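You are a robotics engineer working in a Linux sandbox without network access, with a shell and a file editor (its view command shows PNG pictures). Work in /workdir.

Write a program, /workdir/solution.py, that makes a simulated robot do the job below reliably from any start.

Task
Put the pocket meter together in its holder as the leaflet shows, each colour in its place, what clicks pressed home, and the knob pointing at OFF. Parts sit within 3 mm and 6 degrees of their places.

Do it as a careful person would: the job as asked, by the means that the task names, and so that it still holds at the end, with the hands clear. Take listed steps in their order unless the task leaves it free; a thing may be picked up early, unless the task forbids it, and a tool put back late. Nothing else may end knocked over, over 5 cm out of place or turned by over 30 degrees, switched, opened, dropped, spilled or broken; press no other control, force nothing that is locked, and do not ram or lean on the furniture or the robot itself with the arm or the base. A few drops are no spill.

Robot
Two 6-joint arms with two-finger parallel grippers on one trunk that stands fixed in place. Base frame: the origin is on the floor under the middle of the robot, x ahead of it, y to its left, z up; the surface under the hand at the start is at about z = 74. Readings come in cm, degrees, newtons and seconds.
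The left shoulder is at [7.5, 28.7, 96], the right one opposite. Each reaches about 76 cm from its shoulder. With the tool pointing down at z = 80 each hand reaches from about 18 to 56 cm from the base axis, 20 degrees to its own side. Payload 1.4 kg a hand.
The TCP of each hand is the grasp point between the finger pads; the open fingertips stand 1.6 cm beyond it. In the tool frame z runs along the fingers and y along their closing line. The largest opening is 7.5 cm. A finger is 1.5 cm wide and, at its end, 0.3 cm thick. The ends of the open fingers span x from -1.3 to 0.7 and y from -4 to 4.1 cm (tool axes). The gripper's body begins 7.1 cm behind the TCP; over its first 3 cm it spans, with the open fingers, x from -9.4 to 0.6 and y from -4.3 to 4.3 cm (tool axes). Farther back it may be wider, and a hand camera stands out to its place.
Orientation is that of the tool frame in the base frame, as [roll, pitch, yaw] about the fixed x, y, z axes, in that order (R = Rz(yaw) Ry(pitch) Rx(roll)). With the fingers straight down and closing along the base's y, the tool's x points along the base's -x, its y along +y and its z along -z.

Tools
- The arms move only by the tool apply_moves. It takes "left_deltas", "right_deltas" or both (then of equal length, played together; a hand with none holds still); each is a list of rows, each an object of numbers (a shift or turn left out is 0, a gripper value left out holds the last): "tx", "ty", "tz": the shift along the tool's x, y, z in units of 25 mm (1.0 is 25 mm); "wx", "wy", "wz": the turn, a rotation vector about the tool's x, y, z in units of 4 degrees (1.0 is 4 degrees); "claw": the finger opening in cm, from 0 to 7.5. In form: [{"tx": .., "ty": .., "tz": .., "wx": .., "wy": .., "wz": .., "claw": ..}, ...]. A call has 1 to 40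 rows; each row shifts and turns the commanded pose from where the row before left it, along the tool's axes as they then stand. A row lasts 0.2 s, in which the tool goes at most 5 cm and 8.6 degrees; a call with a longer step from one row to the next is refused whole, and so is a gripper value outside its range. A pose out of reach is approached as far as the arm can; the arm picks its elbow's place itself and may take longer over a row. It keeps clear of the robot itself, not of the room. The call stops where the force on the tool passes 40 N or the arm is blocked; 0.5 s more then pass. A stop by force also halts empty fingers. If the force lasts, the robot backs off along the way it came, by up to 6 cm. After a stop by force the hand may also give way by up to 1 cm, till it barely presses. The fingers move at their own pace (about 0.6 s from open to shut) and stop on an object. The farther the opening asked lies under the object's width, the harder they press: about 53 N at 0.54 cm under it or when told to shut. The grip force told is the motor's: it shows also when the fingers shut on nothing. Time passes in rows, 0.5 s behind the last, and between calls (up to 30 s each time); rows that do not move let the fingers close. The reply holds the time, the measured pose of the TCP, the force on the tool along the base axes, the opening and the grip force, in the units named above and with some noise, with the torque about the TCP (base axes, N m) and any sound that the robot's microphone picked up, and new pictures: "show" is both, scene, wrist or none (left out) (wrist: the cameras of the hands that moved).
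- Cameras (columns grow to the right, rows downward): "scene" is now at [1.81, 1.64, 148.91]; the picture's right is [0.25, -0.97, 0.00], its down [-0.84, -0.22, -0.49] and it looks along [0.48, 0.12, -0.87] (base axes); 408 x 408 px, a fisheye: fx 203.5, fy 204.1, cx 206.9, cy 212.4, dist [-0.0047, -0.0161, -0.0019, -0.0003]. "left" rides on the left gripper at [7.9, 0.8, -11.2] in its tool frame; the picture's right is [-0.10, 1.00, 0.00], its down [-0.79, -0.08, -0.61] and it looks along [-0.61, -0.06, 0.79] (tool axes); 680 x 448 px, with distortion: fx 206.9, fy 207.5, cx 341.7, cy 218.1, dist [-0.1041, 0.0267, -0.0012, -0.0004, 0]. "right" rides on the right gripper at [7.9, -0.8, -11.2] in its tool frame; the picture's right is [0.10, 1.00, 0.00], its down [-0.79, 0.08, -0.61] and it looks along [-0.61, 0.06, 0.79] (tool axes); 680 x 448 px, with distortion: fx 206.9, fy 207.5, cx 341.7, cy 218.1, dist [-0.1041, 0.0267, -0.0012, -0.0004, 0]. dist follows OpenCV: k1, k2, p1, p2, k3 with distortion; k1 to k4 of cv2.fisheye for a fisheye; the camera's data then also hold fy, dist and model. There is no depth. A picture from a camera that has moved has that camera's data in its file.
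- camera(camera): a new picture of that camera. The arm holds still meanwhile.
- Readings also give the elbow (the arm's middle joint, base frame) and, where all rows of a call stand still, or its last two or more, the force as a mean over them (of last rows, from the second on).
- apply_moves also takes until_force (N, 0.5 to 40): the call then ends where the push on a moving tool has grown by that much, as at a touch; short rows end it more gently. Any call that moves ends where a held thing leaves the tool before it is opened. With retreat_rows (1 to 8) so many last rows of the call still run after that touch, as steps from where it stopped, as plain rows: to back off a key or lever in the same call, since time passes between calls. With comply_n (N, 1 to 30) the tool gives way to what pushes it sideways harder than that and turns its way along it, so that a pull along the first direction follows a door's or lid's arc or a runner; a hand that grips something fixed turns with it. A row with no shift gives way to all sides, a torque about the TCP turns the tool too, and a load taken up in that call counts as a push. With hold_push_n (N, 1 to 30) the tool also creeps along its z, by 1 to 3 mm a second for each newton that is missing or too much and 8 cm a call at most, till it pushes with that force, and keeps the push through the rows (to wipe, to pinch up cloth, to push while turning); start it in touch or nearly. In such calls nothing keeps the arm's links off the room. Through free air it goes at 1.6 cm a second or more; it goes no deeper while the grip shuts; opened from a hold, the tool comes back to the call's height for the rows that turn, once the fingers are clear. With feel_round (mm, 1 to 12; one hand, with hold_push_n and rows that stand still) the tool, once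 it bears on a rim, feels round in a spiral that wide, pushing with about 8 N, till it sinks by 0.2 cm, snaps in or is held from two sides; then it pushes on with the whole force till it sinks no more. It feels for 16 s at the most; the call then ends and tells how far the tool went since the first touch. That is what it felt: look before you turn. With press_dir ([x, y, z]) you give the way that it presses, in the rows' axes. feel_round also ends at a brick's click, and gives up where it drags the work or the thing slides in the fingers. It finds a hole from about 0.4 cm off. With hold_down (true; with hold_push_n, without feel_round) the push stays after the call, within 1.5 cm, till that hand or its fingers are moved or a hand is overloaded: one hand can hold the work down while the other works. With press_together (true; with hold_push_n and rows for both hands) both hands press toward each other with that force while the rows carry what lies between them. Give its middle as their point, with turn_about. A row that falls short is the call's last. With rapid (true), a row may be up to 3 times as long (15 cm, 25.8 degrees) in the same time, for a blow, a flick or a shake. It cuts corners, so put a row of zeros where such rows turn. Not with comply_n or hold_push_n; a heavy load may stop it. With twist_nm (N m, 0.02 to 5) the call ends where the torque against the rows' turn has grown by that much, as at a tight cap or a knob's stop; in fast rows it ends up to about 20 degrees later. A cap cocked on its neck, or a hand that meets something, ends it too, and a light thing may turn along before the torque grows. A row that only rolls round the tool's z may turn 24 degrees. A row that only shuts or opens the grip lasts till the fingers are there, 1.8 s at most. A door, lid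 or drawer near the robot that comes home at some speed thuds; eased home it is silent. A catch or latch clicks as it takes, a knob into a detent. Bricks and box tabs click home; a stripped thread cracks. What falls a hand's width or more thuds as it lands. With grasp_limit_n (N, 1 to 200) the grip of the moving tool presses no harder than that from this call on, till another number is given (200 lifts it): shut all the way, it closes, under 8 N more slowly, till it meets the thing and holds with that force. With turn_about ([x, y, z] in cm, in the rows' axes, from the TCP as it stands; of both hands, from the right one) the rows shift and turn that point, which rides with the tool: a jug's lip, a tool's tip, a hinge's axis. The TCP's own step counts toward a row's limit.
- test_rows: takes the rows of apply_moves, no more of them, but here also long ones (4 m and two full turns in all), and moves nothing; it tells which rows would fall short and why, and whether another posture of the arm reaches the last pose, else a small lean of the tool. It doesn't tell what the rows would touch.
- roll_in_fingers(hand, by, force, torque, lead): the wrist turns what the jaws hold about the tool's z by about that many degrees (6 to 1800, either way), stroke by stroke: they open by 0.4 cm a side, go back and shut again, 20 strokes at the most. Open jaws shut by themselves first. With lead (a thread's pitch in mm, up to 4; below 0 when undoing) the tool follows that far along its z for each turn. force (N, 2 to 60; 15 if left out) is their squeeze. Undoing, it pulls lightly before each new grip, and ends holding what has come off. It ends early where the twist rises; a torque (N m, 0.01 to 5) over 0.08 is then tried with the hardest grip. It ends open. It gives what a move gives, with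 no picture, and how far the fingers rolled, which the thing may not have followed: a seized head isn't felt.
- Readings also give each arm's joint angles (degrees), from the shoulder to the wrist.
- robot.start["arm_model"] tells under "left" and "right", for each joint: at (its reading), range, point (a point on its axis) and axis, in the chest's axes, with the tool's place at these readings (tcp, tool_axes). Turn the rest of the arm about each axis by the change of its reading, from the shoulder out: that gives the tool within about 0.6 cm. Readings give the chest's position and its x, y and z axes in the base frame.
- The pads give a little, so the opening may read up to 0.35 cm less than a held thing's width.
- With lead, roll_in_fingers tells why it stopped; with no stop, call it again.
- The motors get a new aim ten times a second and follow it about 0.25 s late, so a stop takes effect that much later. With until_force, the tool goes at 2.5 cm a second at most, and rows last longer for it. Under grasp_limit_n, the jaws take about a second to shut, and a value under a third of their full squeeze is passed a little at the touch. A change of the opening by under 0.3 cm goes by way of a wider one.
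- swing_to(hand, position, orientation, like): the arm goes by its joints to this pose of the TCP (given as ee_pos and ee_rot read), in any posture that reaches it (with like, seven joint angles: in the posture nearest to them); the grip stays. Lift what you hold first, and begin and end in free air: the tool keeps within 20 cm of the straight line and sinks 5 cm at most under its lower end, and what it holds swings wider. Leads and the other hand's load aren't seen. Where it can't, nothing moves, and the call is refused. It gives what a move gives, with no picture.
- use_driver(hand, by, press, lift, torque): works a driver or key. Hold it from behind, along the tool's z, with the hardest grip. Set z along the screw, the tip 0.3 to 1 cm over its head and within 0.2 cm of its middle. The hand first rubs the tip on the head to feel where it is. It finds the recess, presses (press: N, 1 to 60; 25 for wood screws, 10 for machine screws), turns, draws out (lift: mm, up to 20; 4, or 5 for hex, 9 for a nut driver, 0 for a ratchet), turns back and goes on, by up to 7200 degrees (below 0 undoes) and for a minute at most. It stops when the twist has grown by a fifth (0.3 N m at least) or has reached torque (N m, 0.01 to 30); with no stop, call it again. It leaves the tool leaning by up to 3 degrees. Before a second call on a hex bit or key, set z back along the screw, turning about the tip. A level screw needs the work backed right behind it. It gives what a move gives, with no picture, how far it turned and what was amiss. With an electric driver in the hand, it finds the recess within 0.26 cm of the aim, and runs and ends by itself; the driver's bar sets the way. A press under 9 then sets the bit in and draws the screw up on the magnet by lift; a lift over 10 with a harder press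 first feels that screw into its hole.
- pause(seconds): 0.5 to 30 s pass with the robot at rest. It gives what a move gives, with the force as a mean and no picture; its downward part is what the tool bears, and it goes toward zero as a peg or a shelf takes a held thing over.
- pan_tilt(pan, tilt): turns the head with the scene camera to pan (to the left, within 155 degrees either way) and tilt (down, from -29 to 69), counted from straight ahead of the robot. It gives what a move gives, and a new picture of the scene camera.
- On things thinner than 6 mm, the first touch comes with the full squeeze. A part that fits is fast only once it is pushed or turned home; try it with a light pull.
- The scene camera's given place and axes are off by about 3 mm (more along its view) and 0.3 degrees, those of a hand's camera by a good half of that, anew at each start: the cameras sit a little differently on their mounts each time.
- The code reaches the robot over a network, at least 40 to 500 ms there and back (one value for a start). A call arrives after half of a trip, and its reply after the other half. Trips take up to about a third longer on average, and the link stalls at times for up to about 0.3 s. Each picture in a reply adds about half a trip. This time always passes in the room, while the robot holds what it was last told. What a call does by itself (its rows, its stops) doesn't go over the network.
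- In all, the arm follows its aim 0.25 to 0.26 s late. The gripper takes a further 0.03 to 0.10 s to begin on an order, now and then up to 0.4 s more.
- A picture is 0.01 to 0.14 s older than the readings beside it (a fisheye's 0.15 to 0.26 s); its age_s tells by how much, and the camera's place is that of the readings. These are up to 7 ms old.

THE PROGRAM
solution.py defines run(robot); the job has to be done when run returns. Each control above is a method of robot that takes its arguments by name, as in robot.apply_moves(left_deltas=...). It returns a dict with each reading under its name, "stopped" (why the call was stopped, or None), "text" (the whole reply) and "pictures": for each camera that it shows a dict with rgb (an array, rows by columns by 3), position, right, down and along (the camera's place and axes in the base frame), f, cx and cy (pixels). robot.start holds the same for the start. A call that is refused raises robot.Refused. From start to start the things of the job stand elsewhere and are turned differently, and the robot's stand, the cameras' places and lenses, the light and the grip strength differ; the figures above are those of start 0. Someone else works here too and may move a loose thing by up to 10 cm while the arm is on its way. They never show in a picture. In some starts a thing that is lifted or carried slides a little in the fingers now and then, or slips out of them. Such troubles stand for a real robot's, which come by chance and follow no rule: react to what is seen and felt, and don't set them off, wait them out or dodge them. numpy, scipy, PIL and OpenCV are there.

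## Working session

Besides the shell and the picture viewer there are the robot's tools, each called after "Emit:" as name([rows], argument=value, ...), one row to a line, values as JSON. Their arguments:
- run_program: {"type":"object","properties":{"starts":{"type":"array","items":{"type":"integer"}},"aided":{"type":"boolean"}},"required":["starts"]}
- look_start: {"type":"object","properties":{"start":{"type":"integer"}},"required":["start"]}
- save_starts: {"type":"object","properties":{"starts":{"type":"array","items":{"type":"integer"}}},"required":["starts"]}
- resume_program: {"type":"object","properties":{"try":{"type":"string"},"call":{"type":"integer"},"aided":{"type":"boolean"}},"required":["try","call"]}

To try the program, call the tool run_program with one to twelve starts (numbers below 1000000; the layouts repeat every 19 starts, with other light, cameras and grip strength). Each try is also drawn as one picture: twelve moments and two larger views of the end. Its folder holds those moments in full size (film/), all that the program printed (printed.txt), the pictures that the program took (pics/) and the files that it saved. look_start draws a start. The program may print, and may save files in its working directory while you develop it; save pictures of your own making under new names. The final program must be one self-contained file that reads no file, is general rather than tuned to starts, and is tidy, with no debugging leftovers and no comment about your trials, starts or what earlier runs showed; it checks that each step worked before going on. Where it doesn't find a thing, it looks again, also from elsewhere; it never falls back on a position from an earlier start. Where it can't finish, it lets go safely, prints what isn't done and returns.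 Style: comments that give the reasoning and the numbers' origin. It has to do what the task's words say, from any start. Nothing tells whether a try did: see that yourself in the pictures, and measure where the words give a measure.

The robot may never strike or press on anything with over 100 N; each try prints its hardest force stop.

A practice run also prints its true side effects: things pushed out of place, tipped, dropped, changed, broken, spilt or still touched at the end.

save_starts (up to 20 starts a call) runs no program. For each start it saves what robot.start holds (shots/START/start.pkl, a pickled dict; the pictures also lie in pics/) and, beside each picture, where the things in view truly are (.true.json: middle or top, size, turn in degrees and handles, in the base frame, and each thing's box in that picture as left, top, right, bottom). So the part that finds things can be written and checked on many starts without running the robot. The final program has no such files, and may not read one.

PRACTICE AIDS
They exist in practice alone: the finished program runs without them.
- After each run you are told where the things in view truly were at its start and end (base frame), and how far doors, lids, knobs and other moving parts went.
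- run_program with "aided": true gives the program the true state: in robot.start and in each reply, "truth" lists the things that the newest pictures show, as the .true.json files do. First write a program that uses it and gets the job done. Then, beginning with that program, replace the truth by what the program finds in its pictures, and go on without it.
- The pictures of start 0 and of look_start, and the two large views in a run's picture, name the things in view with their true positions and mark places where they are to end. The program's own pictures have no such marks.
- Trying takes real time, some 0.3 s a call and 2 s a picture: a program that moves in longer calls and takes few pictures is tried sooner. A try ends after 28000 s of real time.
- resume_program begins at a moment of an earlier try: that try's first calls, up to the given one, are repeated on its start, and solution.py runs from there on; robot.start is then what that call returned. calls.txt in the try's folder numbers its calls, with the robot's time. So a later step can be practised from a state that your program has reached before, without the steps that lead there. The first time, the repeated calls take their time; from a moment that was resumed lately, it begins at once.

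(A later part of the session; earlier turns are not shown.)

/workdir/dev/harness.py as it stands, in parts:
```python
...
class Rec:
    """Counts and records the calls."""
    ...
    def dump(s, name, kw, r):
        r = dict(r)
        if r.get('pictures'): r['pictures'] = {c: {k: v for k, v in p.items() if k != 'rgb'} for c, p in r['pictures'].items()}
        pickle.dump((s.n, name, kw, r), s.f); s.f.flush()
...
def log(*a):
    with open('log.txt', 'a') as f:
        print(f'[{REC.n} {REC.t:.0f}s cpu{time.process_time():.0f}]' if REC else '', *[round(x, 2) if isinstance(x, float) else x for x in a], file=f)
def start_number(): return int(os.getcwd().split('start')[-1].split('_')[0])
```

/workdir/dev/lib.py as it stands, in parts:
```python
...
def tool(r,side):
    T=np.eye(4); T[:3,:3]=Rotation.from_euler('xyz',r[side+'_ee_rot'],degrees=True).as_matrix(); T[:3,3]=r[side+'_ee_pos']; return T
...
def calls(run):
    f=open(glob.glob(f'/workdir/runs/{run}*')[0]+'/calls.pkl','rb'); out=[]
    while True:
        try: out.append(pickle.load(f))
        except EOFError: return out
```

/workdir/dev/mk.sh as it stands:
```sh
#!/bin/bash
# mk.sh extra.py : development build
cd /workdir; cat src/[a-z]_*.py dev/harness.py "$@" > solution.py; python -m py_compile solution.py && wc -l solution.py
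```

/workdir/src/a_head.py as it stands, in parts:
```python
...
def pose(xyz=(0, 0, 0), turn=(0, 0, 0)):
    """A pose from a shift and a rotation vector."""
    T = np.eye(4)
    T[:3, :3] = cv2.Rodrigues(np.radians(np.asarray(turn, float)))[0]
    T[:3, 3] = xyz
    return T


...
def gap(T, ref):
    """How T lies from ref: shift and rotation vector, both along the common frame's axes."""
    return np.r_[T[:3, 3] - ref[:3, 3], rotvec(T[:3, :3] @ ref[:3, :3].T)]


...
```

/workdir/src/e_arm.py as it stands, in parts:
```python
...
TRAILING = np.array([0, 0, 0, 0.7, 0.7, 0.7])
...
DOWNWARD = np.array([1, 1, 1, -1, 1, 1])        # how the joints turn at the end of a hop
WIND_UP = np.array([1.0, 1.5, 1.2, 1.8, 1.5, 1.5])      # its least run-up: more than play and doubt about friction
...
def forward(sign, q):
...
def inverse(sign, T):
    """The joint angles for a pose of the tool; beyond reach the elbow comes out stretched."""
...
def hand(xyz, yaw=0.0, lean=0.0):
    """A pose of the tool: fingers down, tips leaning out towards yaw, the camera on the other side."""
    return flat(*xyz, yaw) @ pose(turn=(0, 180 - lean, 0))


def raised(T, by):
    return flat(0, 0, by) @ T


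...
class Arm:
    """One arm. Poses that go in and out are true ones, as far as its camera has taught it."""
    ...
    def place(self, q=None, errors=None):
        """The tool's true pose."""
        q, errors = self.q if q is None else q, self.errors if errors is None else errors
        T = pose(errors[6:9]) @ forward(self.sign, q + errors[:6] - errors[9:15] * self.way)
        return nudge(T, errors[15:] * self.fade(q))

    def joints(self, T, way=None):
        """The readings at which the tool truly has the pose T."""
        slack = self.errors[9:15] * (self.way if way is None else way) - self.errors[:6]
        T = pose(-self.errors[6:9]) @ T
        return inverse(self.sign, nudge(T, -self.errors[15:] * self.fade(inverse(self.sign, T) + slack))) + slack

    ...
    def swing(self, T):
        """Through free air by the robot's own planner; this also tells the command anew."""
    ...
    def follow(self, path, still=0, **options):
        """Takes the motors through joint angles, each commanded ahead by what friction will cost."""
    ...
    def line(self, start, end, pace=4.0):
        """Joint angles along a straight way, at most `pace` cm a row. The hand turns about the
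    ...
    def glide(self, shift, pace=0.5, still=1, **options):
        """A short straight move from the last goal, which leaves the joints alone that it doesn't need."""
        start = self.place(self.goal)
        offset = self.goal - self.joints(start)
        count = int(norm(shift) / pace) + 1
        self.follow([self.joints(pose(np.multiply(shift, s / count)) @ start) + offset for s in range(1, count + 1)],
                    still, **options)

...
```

View /tmp/a.png

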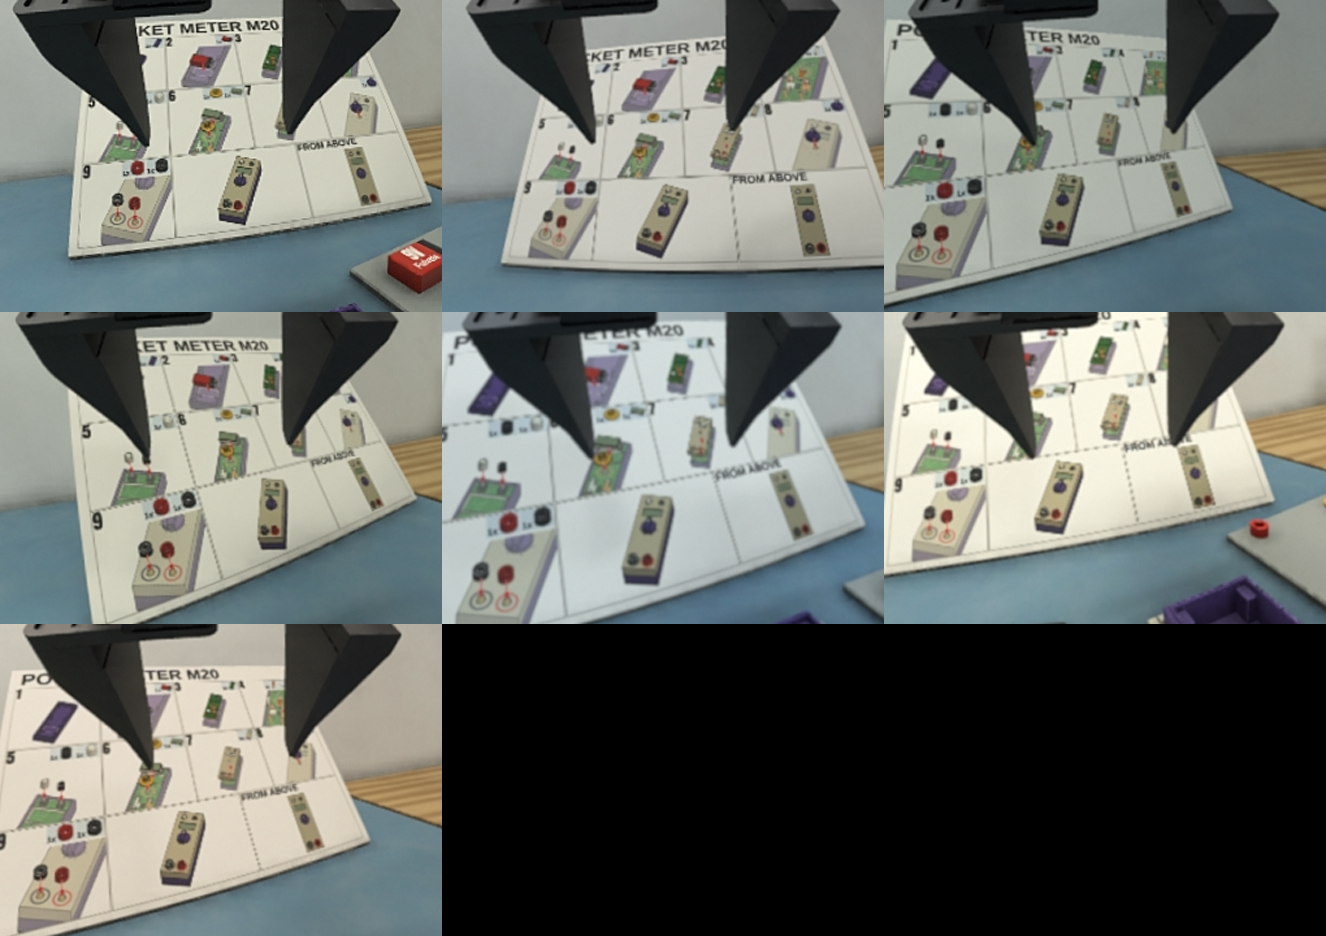

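```bash
cd /workdir && cat > dev/e9.py <<'EOF'
def run(robot):
    global REC
    REC = robot = Rec(robot); rng = np.random.default_rng(start_number())
    L, R = Arm(robot, 'left'), Arm(robot, 'right')
    R.swing(hand((24, -48, 98), -45)); A = L
    T0 = hand((32, 0, 80), -10, 10) if start_number() == 95 else hand((52, 8, 83), 0, 22)
    A.swing(raised(T0, 8)); out = {}
    lin = lambda n: [(1, 1), (1, 1)] + [(1 - k / n,) * 2 for k in range(1, n + 1)]
    ease = [(1, 1), (1, 1), (0.9, 0.6), (0.7, 0.25), (0.45, 0.05), (0.25, 0), (0.1, 0), (0, 0)]
    big = np.array([1.5, 2.5, 2.5, 3, 2, 2])
    for name, h, wind, shares, trail in (('A', 1.2, WIND_UP, ease, 1), ('lin1', 1.2, WIND_UP, lin(1), 0), ('lin2', 1.2, WIND_UP, lin(2), 0), ('big2', 2, big, lin(2), 0),
                                  ('big4', 2, big, lin(4), 0), ('big4t', 2, big, lin(4), 1), ('big8', 2, big, lin(8), 0), ('bigease', 3, big, ease, 1)):
        TRAILING[3:] = 0.7 * trail; res = []
        for i in range(8):
            T = pose(rng.uniform(-.2, .2, 3)) @ T0
            end = A.joints(T, DOWNWARD); descent = end - A.joints(raised(T, h), DOWNWARD)
            extra = DOWNWARD * np.maximum(wind - descent * DOWNWARD, 0)
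            A.follow(A.line(A.place(A.goal), raised(T, h))[:-1] + [end - a * descent - b * extra for a, b in shares], still=3)
            e = np.r_[gap(A.read, forward(1, end))[:3], A.q - end]; before = A.read; q0 = A.q - A.goal
            A.glide((0, 0, -.4), (.5, .14)[i % 2], still=2)
            res.append(np.r_[e, gap(A.read, before)[:3], A.q - A.goal - q0])
        res = np.array(res); out[name] = res
        log(name, 'mean', res.mean(0)[:9], '\n      sd', res.std(0)[:9], '\n      fast', res[::2].mean(0)[9:12], res[::2].std(0)[9:12], 'slow', res[1::2].mean(0)[9:12], res[1::2].std(0)[9:12])
    pickle.dump(out, open('hops.pkl', 'wb'))
EOF
dev/mk.sh dev/e9.py; cat > /tmp/k.py <<'EOF'
exec(open('/workdir/dev/lib.py').read())
rows=[]
for run in sorted(glob.glob('/workdir/runs/01[12]_*')):
    aim={}
    for n,name,kw,r in calls(run.split('/')[-1]):
        if name=='swing_to':
            T=pose(kw['position']); T[:3,:3]=Rotation.from_euler('xyz',kw['orientation'],degrees=True).as_matrix(); aim[kw['hand']]=T
        if name=='apply_moves':
            for side,sg in (('left',1),('right',-1)):
                if side+'_deltas' not in kw: continue
                for d in kw[side+'_deltas']: aim[side]=aim[side]@pose([2.5*d[k] for k in('tx','ty','tz')],[4*d[k] for k in('wx','wy','wz')])
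                q=inverse(sg,tool(r,side)); J=np.array([gap(forward(sg,q+.01*e),forward(sg,q))/.01 for e in np.eye(6)])
                tau=np.degrees(J[:,:3])@r[side+'_contact_force']+J[:,3:]@r[side+'_wrist_torque']*100
                rows.append(np.r_[inverse(sg,aim[side])-q,tau])
rows=np.array(rows)
for j in range(6):
    p=np.polyfit(rows[:,j],rows[:,6+j],1); print(j,p,np.std(rows[:,6+j]-np.polyval(p,rows[:,j])),rows[:,j].std())
EOF
python /tmp/k.py
```

```text
757 solution.py
0 [-33.93   -2.576] 21.74261587597759 0.3552373353895962
1 [ 10.376 -25.323] 52.361695030661146 0.8694386882684954
2 [-87.696  19.474] 56.10186621888809 0.9112253781683898
3 [75.319 43.099] 54.064566927492805 0.5562496452748428
4 [ 6.429 -0.179] 9.590743786943298 0.5943604766328223
5 [-5.594 -1.143] 5.419187646830838 0.5375210148071488
```

Emit:
run_program(starts=[95,114])

```text
start 95: the program ran to its end; ended at 277 s after 130 calls; force stops 0; side effects: none; picture: runs/013_start95/film.png
truly, at the start (base frame, cm): meter board middle [52.6, 20.1, 77.1], turned -84.0 degrees; display block middle [54.9, -2.5, 75.5], turned 58.0 degrees; switch rotor middle [48.6, -9.7, 75.5], turned -81.0 degrees; block battery middle [44.7, -3.9, 75.6], turned -67.0 degrees; white fuse middle [39.8, -8.0, 75.9], turned -87.0 degrees; orange fuse middle [39.6, -4.0, 75.9], turned -87.0 degrees; white button middle [37.3, -10.8, 75.5], turned -28.0 degrees; black button middle [42.1, -10.2, 75.5], turned -180.0 degrees; meter front shell middle [51.6, 28.8, 75.7], turned -84.0 degrees; range knob middle [50.5, -14.8, 76.0], turned -87.0 degrees; black socket collar middle [58.8, -9.1, 75.3], turned 147.0 degrees; red socket collar middle [54.2, -16.9, 75.3], turned -162.0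 degrees; meter back shell middle [48.5, 8.0, 75.8], turned -90.0 degrees; parts board middle [52.1, 24.6, 74.9], turned -84.0 degrees; parts board middle [48.1, -9.5, 75.0], turned -87.0 degrees; folded grey t-shirt middle [46.9, -38.7, 76.9], turned -89.0 degrees
truly, at the end (base frame, cm): meter board middle [52.6, 20.1, 77.1], turned -84.0 degrees; display block middle [54.9, -2.5, 75.5], turned 58.0 degrees; switch rotor middle [48.6, -9.7, 75.5], turned -81.0 degrees; block battery middle [44.7, -3.9, 75.6], turned -67.0 degrees; white fuse middle [39.8, -8.0, 75.9], turned -87.0 degrees; orange fuse middle [39.6, -4.0, 75.9], turned -87.0 degrees; white button middle [37.3, -10.8, 75.5], turned -28.0 degrees; black button middle [42.1, -10.2, 75.5], turned -180.0 degrees; meter front shell middle [51.6, 28.8, 75.7], turned -84.0 degrees; range knob middle [50.5, -14.8, 76.0], turned -87.0 degrees; black socket collar middle [58.8, -9.1, 75.3], turned 147.0 degrees; red socket collar middle [54.2, -16.9, 75.3], turned -162.0 degrees; meter back shell middle [48.5, 8.0, 75.8], turned -90.0 degrees; parts board middle [48.1, -9.5, 75.0], turned -87.0 degrees; remote control middle [34.5, -60.5, 74.8], turned -88.0 degrees; parts board middle [52.1, 24.6, 74.9], turned -84.0 degrees

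start 114: the program ran to its end; ended at 298 s after 130 calls; force stops 0; side effects: none; picture: runs/013_start114/film.png
truly, at the start (base frame, cm): meter board middle [52.6, 20.1, 77.1], turned -84.0 degrees; display block middle [54.9, -2.6, 75.5], turned 58.0 degrees; switch rotor middle [48.5, -9.8, 75.5], turned -81.0 degrees; block battery middle [44.7, -3.9, 75.6], turned -67.0 degrees; white fuse middle [39.8, -8.0, 75.9], turned -87.0 degrees; orange fuse middle [39.6, -4.0, 75.9], turned -87.0 degrees; white button middle [37.3, -10.8, 75.5], turned -28.0 degrees; black button middle [42.1, -10.2, 75.5], turned -180.0 degrees; meter front shell middle [51.6, 28.8, 75.7], turned -84.0 degrees; range knob middle [50.5, -14.9, 76.0], turned -87.0 degrees; black socket collar middle [58.8, -9.1, 75.3], turned 147.0 degrees; red socket collar middle [54.2, -16.9, 75.3], turned -162.0 degrees; meter back shell middle [48.5, 8.0, 75.8], turned -90.0 degrees; parts board middle [48.1, -9.5, 75.0], turned -87.0 degrees; parts board middle [52.1, 24.6, 74.9], turned -84.0 degrees; folded grey t-shirt middle [46.9, -38.7, 76.9], turned -89.0 degrees
truly, at the end (base frame, cm): meter board middle [52.6, 20.1, 77.1], turned -84.0 degrees; display block middle [54.9, -2.6, 75.5], turned 58.0 degrees; switch rotor middle [48.5, -9.8, 75.5], turned -81.0 degrees; block battery middle [44.7, -3.9, 75.6], turned -67.0 degrees; white fuse middle [39.8, -8.0, 75.9], turned -87.0 degrees; orange fuse middle [39.6, -4.0, 75.9], turned -87.0 degrees; white button middle [37.3, -10.8, 75.5], turned -28.0 degrees; black button middle [42.1, -10.2, 75.5], turned -180.0 degrees; meter front shell middle [51.6, 28.8, 75.7], turned -84.0 degrees; range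 knob middle [50.5, -14.9, 76.0], turned -87.0 degrees; black socket collar middle [58.8, -9.1, 75.3], turned 147.0 degrees; red socket collar middle [54.2, -16.9, 75.3], turned -162.0 degrees; meter back shell middle [48.5, 8.0, 75.8], turned -90.0 degrees; parts board middle [52.1, 24.6, 74.9], turned -84.0 degrees; parts board middle [48.1, -9.5, 75.0], turned -87.0 degrees; pocket meter leaflet middle [79.3, 13.1, 87.3], turned -100.0 degrees
```

```bash
cd /workdir && for s in 95 114; do cat runs/013_start$s/log.txt | sed 's/^\[[^]]*\]//'; done
```

```text
 EXTRA {'left_mean force': [0.99, 0.32, 1.95], 'right_mean force': [1.72, -1.89, 0.36]}
 EXTRA {'left_mean force': [0.48, 0.88, 1.4], 'right_mean force': [1.61, -1.69, 0.49]}
 EXTRA {'left_mean force': [0.27, 0.72, 1.71], 'right_mean force': [1.6, -1.58, 0.33]}
 EXTRA {'left_mean force': [0.5, 0.27, 1.77], 'right_mean force': [1.44, -1.35, 0.52]}
 EXTRA {'left_mean force': [0.5, 0.31, 1.5], 'right_mean force': [1.34, -1.53, 0.02]}
 EXTRA {'left_mean force': [0.54, 0.74, 1.54], 'right_mean force': [1.02, -1.21, 0.28]}
 EXTRA {'left_mean force': [0.34, 0.54, 1.68], 'right_mean force': [1.16, -1.09, 0.35]}
 EXTRA {'left_mean force': [0.26, -0.43, 1.42], 'right_mean force': [1.43, -1.14, 0.42]}
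 A mean [-0.32  0.3  -0.36  0.09  0.15  0.69 -0.12  0.11  0.17] 
      sd [0.06 0.06 0.08 0.11 0.2  0.2  0.2  0.06 0.18] 
      fast [-0.05  0.03 -0.48] [0.03 0.03 0.04] slow [-0.03  0.01 -0.41] [0.04 0.05 0.11]
 EXTRA {'left_mean force': [0.68, 0.01, 1.35], 'right_mean force': [0.99, -0.99, 0.19]}
 EXTRA {'left_mean force': [0.67, 0.26, 1.83], 'right_mean force': [0.96, -0.82, 0.27]}
 EXTRA {'left_mean force': [0.83, 0.11, 1.08], 'right_mean force': [1.19, -0.93, -0.23]}
 EXTRA {'left_mean force': [0.78, 0.26, 1.26], 'right_mean force': [1.13, -1.09, -0.02]}
 EXTRA {'left_mean force': [0.67, 0.01, 1.2], 'right_mean force': [1.26, -1.08, 0.0]}
 EXTRA {'left_mean force': [0.78, 0.67, 1.45], 'right_mean force': [0.79, -0.71, -0.19]}
 EXTRA {'left_mean force': [0.68, 0.15, 1.36], 'right_mean force': [1.09, -0.77, 0.31]}
 EXTRA {'left_mean force': [-0.27, 1.16, 1.42], 'right_mean force': [0.93, -0.99, 0.31]}
 EXTRA {'left_mean force': [0.73, -0.02, 1.69], 'right_mean force': [0.83, -0.93, -0.25]}
 EXTRA {'left_mean force': [0.63, -0.39, 1.53], 'right_mean force': [0.52, -0.79, 0.27]}
 EXTRA {'left_mean force': [0.49, 0.36, 1.4], 'right_mean force': [1.08, -0.6, -0.08]}
 EXTRA {'left_mean force': [0.38, 0.4, 1.65], 'right_mean force': [0.83, -0.75, -0.01]}
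 EXTRA {'left_mean force': [0.8, 0.19, 1.44], 'right_mean force': [0.91, -0.75, -0.21]}
 EXTRA {'left_mean force': [0.21, 0.4, 1.49], 'right_mean force': [0.93, -0.7, 0.05]}
 EXTRA {'left_mean force': [0.75, 0.22, 1.38], 'right_mean force': [0.77, -0.6, 0.01]}
 EXTRA {'left_mean force': [0.49, 0.08, 1.33], 'right_mean force': [0.83, -0.67, 0.04]}
 lin1 mean [-0.32  0.48 -0.45 -0.06  0.27  0.73  0.03  0.13 -0.05] 
      sd [0.09 0.14 0.1  0.13 0.27 0.42 0.28 0.06 0.22] 
      fast [ 0.05 -0.09 -0.31] [0.02 0.01 0.04] slow [ 0.   -0.09 -0.33] [0.1  0.06 0.16]
 EXTRA {'left_mean force': [0.52, -0.17, 1.82], 'right_mean force': [0.95, -0.84, -0.32]}
 EXTRA {'left_mean force': [0.36, 0.08, 1.26], 'right_mean force': [0.84, -0.81, 0.17]}
 EXTRA {'left_mean force': [0.32, 0.47, 1.38], 'right_mean force': [0.73, -0.62, 0.07]}
 EXTRA {'left_mean force': [0.69, 0.04, 1.89], 'right_mean force': [0.94, -0.79, 0.07]}
 EXTRA {'left_mean force': [0.51, 0.12, 1.42], 'right_mean force': [1.0, -0.65, -0.1]}
 EXTRA {'left_mean force': [0.53, -0.06, 1.51], 'right_mean force': [0.91, -0.34, -0.07]}
 EXTRA {'left_mean force': [0.98, -0.19, 1.38], 'right_mean force': [0.99, -0.61, 0.02]}
 EXTRA {'left_mean force': [0.07, 0.96, 1.2], 'right_mean force': [0.58, -0.48, -0.12]}
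 EXTRA {'left_mean force': [0.68, -0.07, 1.74], 'right_mean force': [0.75, -0.47, -0.08]}
 EXTRA {'left_mean force': [0.77, -0.09, 1.71], 'right_mean force': [0.73, -0.54, 0.09]}
 EXTRA {'left_mean force': [0.43, 0.27, 1.47], 'right_mean force': [0.69, -0.72, -0.02]}
 EXTRA {'left_mean force': [0.0, 0.57, 1.18], 'right_mean force': [0.72, -0.57, -0.03]}
 EXTRA {'left_mean force': [0.66, 0.23, 1.42], 'right_mean force': [0.59, -0.57, 0.01]}
 EXTRA {'left_mean force': [0.98, 0.03, 1.57], 'right_mean force': [0.53, -0.34, -0.17]}
 EXTRA {'left_mean force': [0.75, 0.14, 1.37], 'right_mean force': [0.59, -0.74, -0.01]}
 EXTRA {'left_mean force': [0.66, 0.08, 1.33], 'right_mean force': [0.56, -0.76, -0.03]}
 lin2 mean [-0.28  0.4  -0.55 -0.07  0.58  0.46  0.04  0.02 -0.09] 
      sd [0.15 0.15 0.14 0.19 0.3  0.64 0.45 0.12 0.26] 
      fast [ 0.08 -0.11 -0.24] [0.02 0.02 0.04] slow [-0.01 -0.02 -0.26] [0.04 0.04 0.08]
 EXTRA {'left_mean force': [0.45, 0.74, 1.25], 'right_mean force': [0.71, -0.35, -0.42]}
 EXTRA {'left_mean force': [0.03, 0.48, 1.59], 'right_mean force': [0.58, -0.64, -0.32]}
 EXTRA {'left_mean force': [0.6, 0.22, 1.06], 'right_mean force': [0.64, -0.26, 0.09]}
 EXTRA {'left_mean force': [0.56, 0.15, 1.46], 'right_mean force': [0.46, -0.71, 0.24]}
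 EXTRA {'left_mean force': [0.58, 0.31, 1.05], 'right_mean force': [0.49, -0.13, -0.15]}
 EXTRA {'left_mean force': [0.33, 0.62, 1.35], 'right_mean force': [0.33, -0.57, 0.04]}
 EXTRA {'left_mean force': [0.56, 0.03, 1.09], 'right_mean force': [0.92, -0.48, -0.27]}
 EXTRA {'left_mean force': [0.98, 0.02, 1.51], 'right_mean force': [0.78, -0.44, 0.2]}
 EXTRA {'left_mean force': [0.72, 0.45, 1.39], 'right_mean force': [0.7, -0.47, -0.17]}
 EXTRA {'left_mean force': [0.56, -0.08, 1.48], 'right_mean force': [0.45, -0.66, -0.52]}
 EXTRA {'left_mean force': [0.22, 0.56, 0.61], 'right_mean force': [0.47, -0.43, 0.14]}
 EXTRA {'left_mean force': [0.0, 0.43, 1.7], 'right_mean force': [0.86, -0.27, -0.51]}
 EXTRA {'left_mean force': [0.72, -0.11, 1.14], 'right_mean force': [0.76, -0.49, -0.11]}
 EXTRA {'left_mean force': [0.73, -0.34, 1.42], 'right_mean force': [0.38, -0.16, -0.34]}
 EXTRA {'left_mean force': [0.75, 0.1, 0.89], 'right_mean force': [0.18, -0.54, -0.05]}
 EXTRA {'left_mean force': [0.02, 0.84, 1.18], 'right_mean force': [0.23, -0.51, -0.21]}
 big2 mean [-0.25  0.45 -0.67 -0.1   0.9   0.22  0.21  0.11 -0.28] 
      sd [0.16 0.14 0.13 0.23 0.38 0.54 0.34 0.08 0.26] 
      fast [ 0.14 -0.17 -0.14] [0.05 0.05 0.08] slow [ 0.05 -0.11 -0.13] [0.08 0.07 0.07]
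 EXTRA {'left_mean force': [0.58, 0.39, 1.61], 'right_mean force': [0.75, -0.8, -0.05]}
 EXTRA {'left_mean force': [0.18, 0.19, 1.7], 'right_mean force': [0.64, -0.07, 0.07]}
 EXTRA {'left_mean force': [1.09, 0.25, 1.5], 'right_mean force': [0.37, -0.56, -0.39]}
 EXTRA {'left_mean force': [0.48, -0.03, 1.93], 'right_mean force': [0.41, -0.83, 0.22]}
 EXTRA {'left_mean force': [0.84, 0.02, 1.41], 'right_mean force': [0.47, -0.37, -0.37]}
 EXTRA {'left_mean force': [0.56, 0.32, 1.68], 'right_mean force': [0.54, -0.04, 0.06]}
 EXTRA {'left_mean force': [0.8, -0.15, 1.64], 'right_mean force': [0.49, -0.52, 0.16]}
 EXTRA {'left_mean force': [0.77, 0.16, 1.46], 'right_mean force': [0.21, -0.23, -0.1]}
 EXTRA {'left_mean force': [0.21, 0.17, 1.49], 'right_mean force': [0.41, -0.62, -0.06]}
 EXTRA {'left_mean force': [0.33, 0.81, 1.36], 'right_mean force': [0.51, -0.1, -0.51]}
 EXTRA {'left_mean force': [0.6, -0.15, 1.57], 'right_mean force': [0.63, -0.26, -0.02]}
 EXTRA {'left_mean force': [0.66, 0.33, 1.81], 'right_mean force': [0.43, -0.43, 0.0]}
 EXTRA {'left_mean force': [0.34, 0.34, 1.67], 'right_mean force': [0.49, -0.32, 0.21]}
 EXTRA {'left_mean force': [0.09, 0.43, 1.45], 'right_mean force': [0.32, -0.2, -0.01]}
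 EXTRA {'left_mean force': [0.74, 0.17, 1.78], 'right_mean force': [0.06, -0.28, -0.52]}
 EXTRA {'left_mean force': [0.24, 0.51, 1.59], 'right_mean force': [0.3, -0.3, -0.01]}
 big4 mean [-0.09  0.34 -0.33 -0.21  0.34  0.3   0.02 -0.03 -0.31] 
      sd [0.07 0.06 0.07 0.07 0.15 0.24 0.2  0.08 0.21] 
      fast [-0.02  0.   -0.4 ] [0.02 0.03 0.08] slow [-0.02 -0.01 -0.4 ] [0.03 0.03 0.07]
 EXTRA {'left_mean force': [0.67, 0.38, 1.44], 'right_mean force': [0.29, -0.51, -0.07]}
 EXTRA {'left_mean force': [0.67, -0.25, 1.56], 'right_mean force': [-0.06, -0.43, -0.25]}
 EXTRA {'left_mean force': [0.34, 0.09, 1.8], 'right_mean force': [0.25, -0.15, -0.17]}
 EXTRA {'left_mean force': [0.39, 0.4, 1.42], 'right_mean force': [0.06, -0.44, -0.43]}
 EXTRA {'left_mean force': [0.66, 0.15, 1.45], 'right_mean force': [0.43, 0.2, -0.34]}
 EXTRA {'left_mean force': [0.65, 0.42, 1.44], 'right_mean force': [0.43, -0.6, -0.17]}
 EXTRA {'left_mean force': [0.08, 0.61, 1.25], 'right_mean force': [0.11, -0.21, 0.09]}
 EXTRA {'left_mean force': [0.38, 0.17, 1.63], 'right_mean force': [0.47, -0.12, 0.27]}
 big4t mean [ 0.04  0.24 -0.31 -0.21  0.47  0.01  0.04  0.13 -0.08] 
      sd [0.05 0.09 0.07 0.12 0.17 0.14 0.1  0.06 0.13] 
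      fast [-0.07  0.01 -0.47] [0.03 0.03 0.05] slow [-0.16  0.12 -0.49] [0.06 0.07 0.1 ]
 EXTRA {'left_mean force': [0.88, 0.04, 1.38], 'right_mean force': [0.37, 0.06, -0.05]}
 EXTRA {'left_mean force': [0.53, -0.35, 1.45], 'right_mean force': [0.29, -0.22, -0.16]}
 EXTRA {'left_mean force': [0.49, 0.27, 1.92], 'right_mean force': [0.3, 0.01, -0.12]}
 EXTRA {'left_mean force': [0.37, 0.5, 1.61], 'right_mean force': [0.22, -0.53, -0.25]}
 EXTRA {'left_mean force': [0.46, 0.33, 1.58], 'right_mean force': [0.57, -0.11, -0.3]}
 EXTRA {'left_mean force': [0.4, 0.29, 1.77], 'right_mean force': [-0.18, -0.51, -0.11]}
 EXTRA {'left_mean force': [0.98, -0.05, 1.55], 'right_mean force': [0.27, -0.21, 0.17]}
 EXTRA {'left_mean force': [-0.16, 1.04, 1.61], 'right_mean force': [0.18, -0.11, -0.13]}
 EXTRA {'left_mean force': [0.69, 0.14, 1.46], 'right_mean force': [-0.04, -0.1, -0.42]}
 EXTRA {'left_mean force': [0.39, 0.43, 1.6], 'right_mean force': [0.52, 0.12, 0.38]}
 EXTRA {'left_mean force': [0.33, 0.52, 1.65], 'right_mean force': [0.59, -0.48, 0.1]}
 EXTRA {'left_mean force': [1.01, 0.06, 1.88], 'right_mean force': [0.5, 0.08, -0.2]}
 EXTRA {'left_mean force': [0.29, 0.83, 1.51], 'right_mean force': [0.24, 0.11, -0.29]}
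 EXTRA {'left_mean force': [0.13, 0.25, 1.39], 'right_mean force': [0.09, 0.04, 0.03]}
 EXTRA {'left_mean force': [0.47, 0.53, 1.35], 'right_mean force': [0.38, -0.36, -0.03]}
 EXTRA {'left_mean force': [0.08, 0.75, 1.47], 'right_mean force': [0.36, -0.35, 0.09]}
 big8 mean [-0.07  0.32 -0.38 -0.19  0.56  0.05  0.2   0.06 -0.17] 
      sd [0.07 0.04 0.08 0.09 0.26 0.28 0.28 0.11 0.19] 
      fast [ 0.01 -0.04 -0.41] [0.02 0.03 0.08] slow [-0.05 -0.01 -0.38] [0.06 0.09 0.08]
 EXTRA {'left_mean force': [0.78, -0.08, 1.71], 'right_mean force': [0.28, -0.13, -0.05]}
 EXTRA {'left_mean force': [0.63, 0.1, 1.63], 'right_mean force': [-0.1, -0.08, -0.15]}
 EXTRA {'left_mean force': [0.67, 0.32, 1.51], 'right_mean force': [0.23, -0.12, -0.23]}
 EXTRA {'left_mean force': [0.86, -0.34, 1.2], 'right_mean force': [0.43, -0.09, -0.04]}
 EXTRA {'left_mean force': [0.75, 0.01, 1.45], 'right_mean force': [0.01, -0.4, -0.13]}
 EXTRA {'left_mean force': [0.92, -0.18, 1.34], 'right_mean force': [0.03, -0.37, -0.33]}
 EXTRA {'left_mean force': [0.69, 0.06, 1.48], 'right_mean force': [0.0, -0.25, -0.06]}
 EXTRA {'left_mean force': [0.57, 0.19, 1.2], 'right_mean force': [0.07, -0.43, 0.31]}
 bigease mean [-0.02  0.24 -0.48 -0.13  0.8  -0.13  0.14  0.21  0.18] 
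      sd [0.08 0.07 0.11 0.04 0.09 0.26 0.21 0.1  0.06] 
      fast [-0.03  0.01 -0.42] [0.05 0.06 0.11] slow [ 0.   -0.01 -0.32] [0.06 0.07 0.06]
 EXTRA {'left_mean force': [-0.61, 0.47, 1.9], 'right_mean force': [2.6, -1.92, 1.02]}
 EXTRA {'left_mean force': [0.63, 0.3, 1.64], 'right_mean force': [2.24, -2.27, 0.72]}
 EXTRA {'left_mean force': [0.56, 0.48, 1.39], 'right_mean force': [2.24, -1.54, 0.93]}
 EXTRA {'left_mean force': [-0.52, 0.8, 1.49], 'right_mean force': [2.13, -1.61, 0.39]}
 EXTRA {'left_mean force': [-1.67, 1.19, 0.51], 'right_mean force': [2.0, -1.72, 0.2]}
 EXTRA {'left_mean force': [-1.11, 0.62, 1.1], 'right_mean force': [1.7, -1.32, 0.52]}
 EXTRA {'left_mean force': [-1.7, 1.01, 1.15], 'right_mean force': [1.81, -1.17, 0.37]}
 EXTRA {'left_mean force': [-0.18, 0.78, 1.4], 'right_mean force': [1.58, -1.24, 0.37]}
 A mean [-0.3   0.28 -0.42 -0.07 -0.03  0.94 -0.24  0.15 -0.15] 
      sd [0.08 0.07 0.19 0.09 0.17 0.38 0.28 0.15 0.13] 
      fast [-0.01  0.01 -0.31] [0.04 0.04 0.15] slow [ 0.02 -0.04 -0.26] [0.04 0.04 0.15]
 EXTRA {'left_mean force': [0.67, 0.28, 1.36], 'right_mean force': [1.57, -1.26, 0.52]}
 EXTRA {'left_mean force': [0.52, 0.44, 1.63], 'right_mean force': [1.75, -1.25, -0.02]}
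 EXTRA {'left_mean force': [0.63, -0.16, 1.64], 'right_mean force': [1.45, -1.31, 0.51]}
 EXTRA {'left_mean force': [0.89, -0.14, 1.6], 'right_mean force': [1.72, -1.08, 0.11]}
 EXTRA {'left_mean force': [0.51, 0.0, 1.71], 'right_mean force': [1.46, -1.33, 0.35]}
 EXTRA {'left_mean force': [0.36, 0.25, 1.84], 'right_mean force': [1.42, -1.52, 0.36]}
 EXTRA {'left_mean force': [0.67, 0.29, 1.71], 'right_mean force': [1.54, -1.12, 0.09]}
 EXTRA {'left_mean force': [0.28, 0.24, 1.31], 'right_mean force': [1.29, -1.22, -0.22]}
 EXTRA {'left_mean force': [1.06, -0.16, 1.39], 'right_mean force': [1.34, -1.0, -0.35]}
 EXTRA {'left_mean force': [-0.65, 0.75, 1.28], 'right_mean force': [1.3, -1.33, -0.01]}
 EXTRA {'left_mean force': [0.61, 0.22, 1.24], 'right_mean force': [1.18, -0.9, -0.25]}
 EXTRA {'left_mean force': [0.48, 0.21, 1.45], 'right_mean force': [0.86, -0.96, -0.02]}
 EXTRA {'left_mean force': [0.52, 0.13, 1.41], 'right_mean force': [1.22, -1.02, 0.27]}
 EXTRA {'left_mean force': [0.71, -0.06, 1.33], 'right_mean force': [0.99, -0.98, 0.03]}
 EXTRA {'left_mean force': [0.04, 0.65, 1.25], 'right_mean force': [1.27, -1.25, -0.07]}
 EXTRA {'left_mean force': [0.37, 0.64, 1.25], 'right_mean force': [1.26, -1.19, 0.02]}
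 lin1 mean [-0.37  0.22 -0.31 -0.04 -0.06  0.69  0.16 -0.05 -0.15] 
      sd [0.1  0.12 0.12 0.15 0.32 0.43 0.28 0.17 0.14] 
      fast [ 0.04 -0.03 -0.32] [0.05 0.03 0.12] slow [ 0.06 -0.02 -0.23] [0.07 0.03 0.09]
 EXTRA {'left_mean force': [0.68, 0.32, 1.53], 'right_mean force': [0.95, -0.59, -0.01]}
 EXTRA {'left_mean force': [0.38, 0.19, 1.77], 'right_mean force': [0.73, -1.0, -0.2]}
 EXTRA {'left_mean force': [-0.41, 0.89, 1.01], 'right_mean force': [1.01, -0.87, -0.01]}
 EXTRA {'left_mean force': [-1.76, 1.67, 0.87], 'right_mean force': [1.02, -0.86, -0.35]}
 EXTRA {'left_mean force': [0.35, 0.22, 1.87], 'right_mean force': [1.15, -0.85, 0.2]}
 EXTRA {'left_mean force': [0.56, 0.52, 1.55], 'right_mean force': [0.94, -0.64, -0.03]}
 EXTRA {'left_mean force': [-0.39, 0.79, 1.31], 'right_mean force': [0.88, -1.0, -0.27]}
 EXTRA {'left_mean force': [-2.71, 2.02, 0.75], 'right_mean force': [0.79, -0.9, 0.17]}
 EXTRA {'left_mean force': [0.64, 0.33, 1.49], 'right_mean force': [0.98, -0.57, 0.01]}
 EXTRA {'left_mean force': [0.56, 0.54, 1.3], 'right_mean force': [1.04, -0.86, -0.14]}
 EXTRA {'left_mean force': [0.8, 0.56, 1.71], 'right_mean force': [1.11, -0.62, 0.01]}
 EXTRA {'left_mean force': [0.93, 0.38, 1.09], 'right_mean force': [0.41, -0.82, 0.16]}
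 EXTRA {'left_mean force': [0.14, 0.2, 1.46], 'right_mean force': [0.68, -0.87, 0.07]}
 EXTRA {'left_mean force': [0.08, 0.51, 1.61], 'right_mean force': [0.59, -0.94, 0.35]}
 EXTRA {'left_mean force': [0.87, 0.27, 1.5], 'right_mean force': [0.88, -0.79, -0.02]}
 EXTRA {'left_mean force': [-0.31, 0.33, 1.24], 'right_mean force': [0.95, -0.54, 0.06]}
 lin2 mean [-0.41  0.32 -0.29 -0.11 -0.28  1.05  0.02 -0.08 -0.31] 
      sd [0.13 0.12 0.2  0.1  0.24 0.42 0.2  0.19 0.07] 
      fast [ 0.02 -0.02 -0.3 ] [0.07 0.04 0.12] slow [-0.03 -0.01 -0.44] [0.07 0.02 0.08]
 EXTRA {'left_mean force': [0.37, 0.66, 1.24], 'right_mean force': [0.89, -0.65, 0.18]}
 EXTRA {'left_mean force': [0.4, 0.31, 1.57], 'right_mean force': [1.22, -0.61, -0.02]}
 EXTRA {'left_mean force': [0.3, 0.31, 1.4], 'right_mean force': [0.93, -0.61, 0.12]}
 EXTRA {'left_mean force': [-0.16, 0.57, 1.54], 'right_mean force': [1.0, -0.36, 0.08]}
 EXTRA {'left_mean force': [0.25, 0.55, 1.37], 'right_mean force': [0.63, -0.65, 0.09]}
 EXTRA {'left_mean force': [0.45, -0.16, 1.89], 'right_mean force': [0.51, -0.78, 0.05]}
 EXTRA {'left_mean force': [0.87, -0.01, 1.24], 'right_mean force': [0.61, -0.71, -0.06]}
 EXTRA {'left_mean force': [-1.08, 1.16, 1.7], 'right_mean force': [0.57, -0.5, 0.08]}
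 EXTRA {'left_mean force': [0.39, 0.2, 1.34], 'right_mean force': [0.64, -0.45, -0.07]}
 EXTRA {'left_mean force': [0.86, 0.22, 1.23], 'right_mean force': [0.58, -0.47, -0.05]}
 EXTRA {'left_mean force': [0.38, 0.1, 1.36], 'right_mean force': [0.45, -0.57, -0.05]}
 EXTRA {'left_mean force': [1.16, -0.39, 1.24], 'right_mean force': [0.12, -0.36, -0.02]}
 EXTRA {'left_mean force': [0.71, 0.04, 1.24], 'right_mean force': [0.49, -0.46, 0.19]}
 EXTRA {'left_mean force': [0.72, 0.22, 1.54], 'right_mean force': [0.73, -0.45, -0.1]}
 EXTRA {'left_mean force': [0.07, 0.58, 1.18], 'right_mean force': [0.48, -0.43, 0.18]}
 EXTRA {'left_mean force': [0.93, 0.31, 1.34], 'right_mean force': [0.86, -0.49, 0.14]}
 big2 mean [-0.39  0.28 -0.34 -0.1   0.17  0.3   0.62 -0.13 -0.31] 
      sd [0.09 0.07 0.11 0.12 0.34 0.63 0.52 0.18 0.16] 
      fast [ 0.13 -0.09 -0.16] [0.08 0.04 0.08] slow [ 0.04 -0.03 -0.29] [0.07 0.03 0.08]
 EXTRA {'left_mean force': [0.11, 0.31, 1.64], 'right_mean force': [0.57, -0.47, -0.28]}
 EXTRA {'left_mean force': [0.7, 0.4, 1.67], 'right_mean force': [0.42, -0.63, -0.13]}
 EXTRA {'left_mean force': [0.39, 0.16, 1.65], 'right_mean force': [0.53, -0.15, -0.02]}
 EXTRA {'left_mean force': [0.61, 0.53, 1.36], 'right_mean force': [0.74, -0.31, 0.14]}
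 EXTRA {'left_mean force': [0.39, 0.49, 1.53], 'right_mean force': [0.77, -0.54, -0.11]}
 EXTRA {'left_mean force': [-0.27, 0.44, 1.64], 'right_mean force': [0.4, 0.02, -0.22]}
 EXTRA {'left_mean force': [0.39, 0.24, 1.66], 'right_mean force': [0.55, -0.42, 0.05]}
 EXTRA {'left_mean force': [0.6, 0.42, 1.77], 'right_mean force': [0.57, -0.44, -0.39]}
 EXTRA {'left_mean force': [0.18, 0.46, 1.21], 'right_mean force': [0.21, -0.34, -0.38]}
 EXTRA {'left_mean force': [0.62, 0.56, 1.7], 'right_mean force': [0.33, -0.4, -0.11]}
 EXTRA {'left_mean force': [0.55, 0.28, 1.49], 'right_mean force': [0.43, -0.47, -0.13]}
 EXTRA {'left_mean force': [0.36, 0.5, 1.64], 'right_mean force': [0.57, -0.04, 0.16]}
 EXTRA {'left_mean force': [0.64, 0.14, 1.57], 'right_mean force': [0.6, -0.4, -0.02]}
 EXTRA {'left_mean force': [0.48, 0.4, 1.36], 'right_mean force': [0.0, -0.57, -0.21]}
 EXTRA {'left_mean force': [-0.66, 0.7, 0.97], 'right_mean force': [0.37, -0.31, -0.06]}
 EXTRA {'left_mean force': [-1.18, 1.2, 1.32], 'right_mean force': [0.09, -0.3, -0.06]}
 big4 mean [-0.25  0.34 -0.16 -0.24 -0.02  0.26  0.54 -0.18 -0.36] 
      sd [0.06 0.11 0.16 0.11 0.24 0.31 0.14 0.13 0.11] 
      fast [ 0.03 -0.05 -0.33] [0.04 0.03 0.13] slow [ 0.01 -0.07 -0.21] [0.05 0.05 0.07]
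 EXTRA {'left_mean force': [0.61, 0.08, 1.69], 'right_mean force': [-0.16, -0.33, -0.32]}
 EXTRA {'left_mean force': [-0.76, 1.03, 1.33], 'right_mean force': [0.12, -0.57, -0.21]}
 EXTRA {'left_mean force': [0.25, 0.64, 1.57], 'right_mean force': [0.2, 0.04, -0.41]}
 EXTRA {'left_mean force': [1.26, 0.07, 1.19], 'right_mean force': [0.71, -0.56, -0.4]}
 EXTRA {'left_mean force': [-0.72, 0.73, 1.21], 'right_mean force': [0.51, -0.17, -0.33]}
 EXTRA {'left_mean force': [-1.24, 1.05, 1.22], 'right_mean force': [0.31, -0.37, 0.03]}
 EXTRA {'left_mean force': [-1.16, 1.1, 1.16], 'right_mean force': [0.6, -0.22, 0.18]}
 EXTRA {'left_mean force': [1.01, 0.42, 1.29], 'right_mean force': [0.31, -0.29, 0.14]}
 big4t mean [-0.26  0.24 -0.2  -0.09  0.08  0.19  0.51  0.02 -0.14] 
      sd [0.08 0.09 0.17 0.11 0.22 0.48 0.33 0.12 0.12] 
      fast [ 0.    0.   -0.46] [0.03 0.02 0.07] slow [ 0.06 -0.06 -0.31] [0.04 0.02 0.09]
 EXTRA {'left_mean force': [0.1, 0.26, 1.55], 'right_mean force': [0.18, -0.01, -0.36]}
 EXTRA {'left_mean force': [1.06, 0.52, 1.38], 'right_mean force': [0.63, -0.29, -0.16]}
 EXTRA {'left_mean force': [0.04, 0.52, 1.73], 'right_mean force': [0.36, -0.21, -0.2]}
 EXTRA {'left_mean force': [0.35, -0.07, 2.06], 'right_mean force': [0.28, -0.49, -0.12]}
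 EXTRA {'left_mean force': [0.41, 0.27, 1.71], 'right_mean force': [0.34, -0.26, 0.24]}
 EXTRA {'left_mean force': [0.71, 0.28, 1.72], 'right_mean force': [0.1, -0.14, -0.25]}
 EXTRA {'left_mean force': [0.75, 0.18, 1.48], 'right_mean force': [0.04, 0.05, 0.0]}
 EXTRA {'left_mean force': [0.65, 0.15, 1.51], 'right_mean force': [0.14, 0.02, -0.22]}
 EXTRA {'left_mean force': [0.6, 0.12, 1.59], 'right_mean force': [-0.02, -0.27, -0.03]}
 EXTRA {'left_mean force': [0.34, -0.1, 1.56], 'right_mean force': [0.15, -0.59, 0.08]}
 EXTRA {'left_mean force': [0.62, 0.33, 1.73], 'right_mean force': [0.16, 0.05, 0.09]}
 EXTRA {'left_mean force': [0.74, 0.23, 2.17], 'right_mean force': [-0.3, 0.01, -0.15]}
 EXTRA {'left_mean force': [-1.64, 1.75, 0.95], 'right_mean force': [-0.13, 0.02, -0.27]}
 EXTRA {'left_mean force': [-0.36, 0.67, 1.33], 'right_mean force': [0.13, -0.2, -0.45]}
 EXTRA {'left_mean force': [0.33, 0.52, 1.37], 'right_mean force': [-0.17, 0.26, -0.21]}
 EXTRA {'left_mean force': [-1.04, 0.77, 1.33], 'right_mean force': [0.38, 0.1, -0.09]}
 big8 mean [-0.26  0.28 -0.05 -0.17 -0.02  0.01  0.84 -0.12 -0.22] 
      sd [0.12 0.1  0.19 0.1  0.27 0.53 0.43 0.12 0.12] 
      fast [ 0.01 -0.03 -0.26] [0.06 0.02 0.14] slow [ 0.01 -0.03 -0.34] [0.07 0.03 0.1 ]
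 EXTRA {'left_mean force': [0.55, 0.1, 1.51], 'right_mean force': [-0.01, -0.03, -0.05]}
 EXTRA {'left_mean force': [1.25, 0.01, 1.19], 'right_mean force': [-0.13, -0.07, -0.16]}
 EXTRA {'left_mean force': [0.25, 0.5, 1.15], 'right_mean force': [0.39, 0.23, -0.23]}
 EXTRA {'left_mean force': [-0.1, 0.83, 1.5], 'right_mean force': [0.23, 0.16, -0.08]}
 EXTRA {'left_mean force': [1.33, 0.25, 1.62], 'right_mean force': [0.39, 0.22, -0.41]}
 EXTRA {'left_mean force': [0.15, 0.83, 1.43], 'right_mean force': [-0.07, -0.05, -0.21]}
 EXTRA {'left_mean force': [-0.62, 0.55, 1.35], 'right_mean force': [0.06, -0.08, 0.0]}
 EXTRA {'left_mean force': [-0.4, 0.96, 0.85], 'right_mean force': [-0.12, -0.13, -0.31]}
 bigease mean [-0.22  0.32 -0.13 -0.19 -0.19  0.54  0.22  0.03 -0.18] 
      sd [0.07 0.07 0.11 0.08 0.17 0.35 0.21 0.12 0.11] 
      fast [-0.11  0.04 -0.48] [0.06 0.05 0.11] slow [-0.03 -0.02 -0.31] [0.11 0.05 0.15]
```

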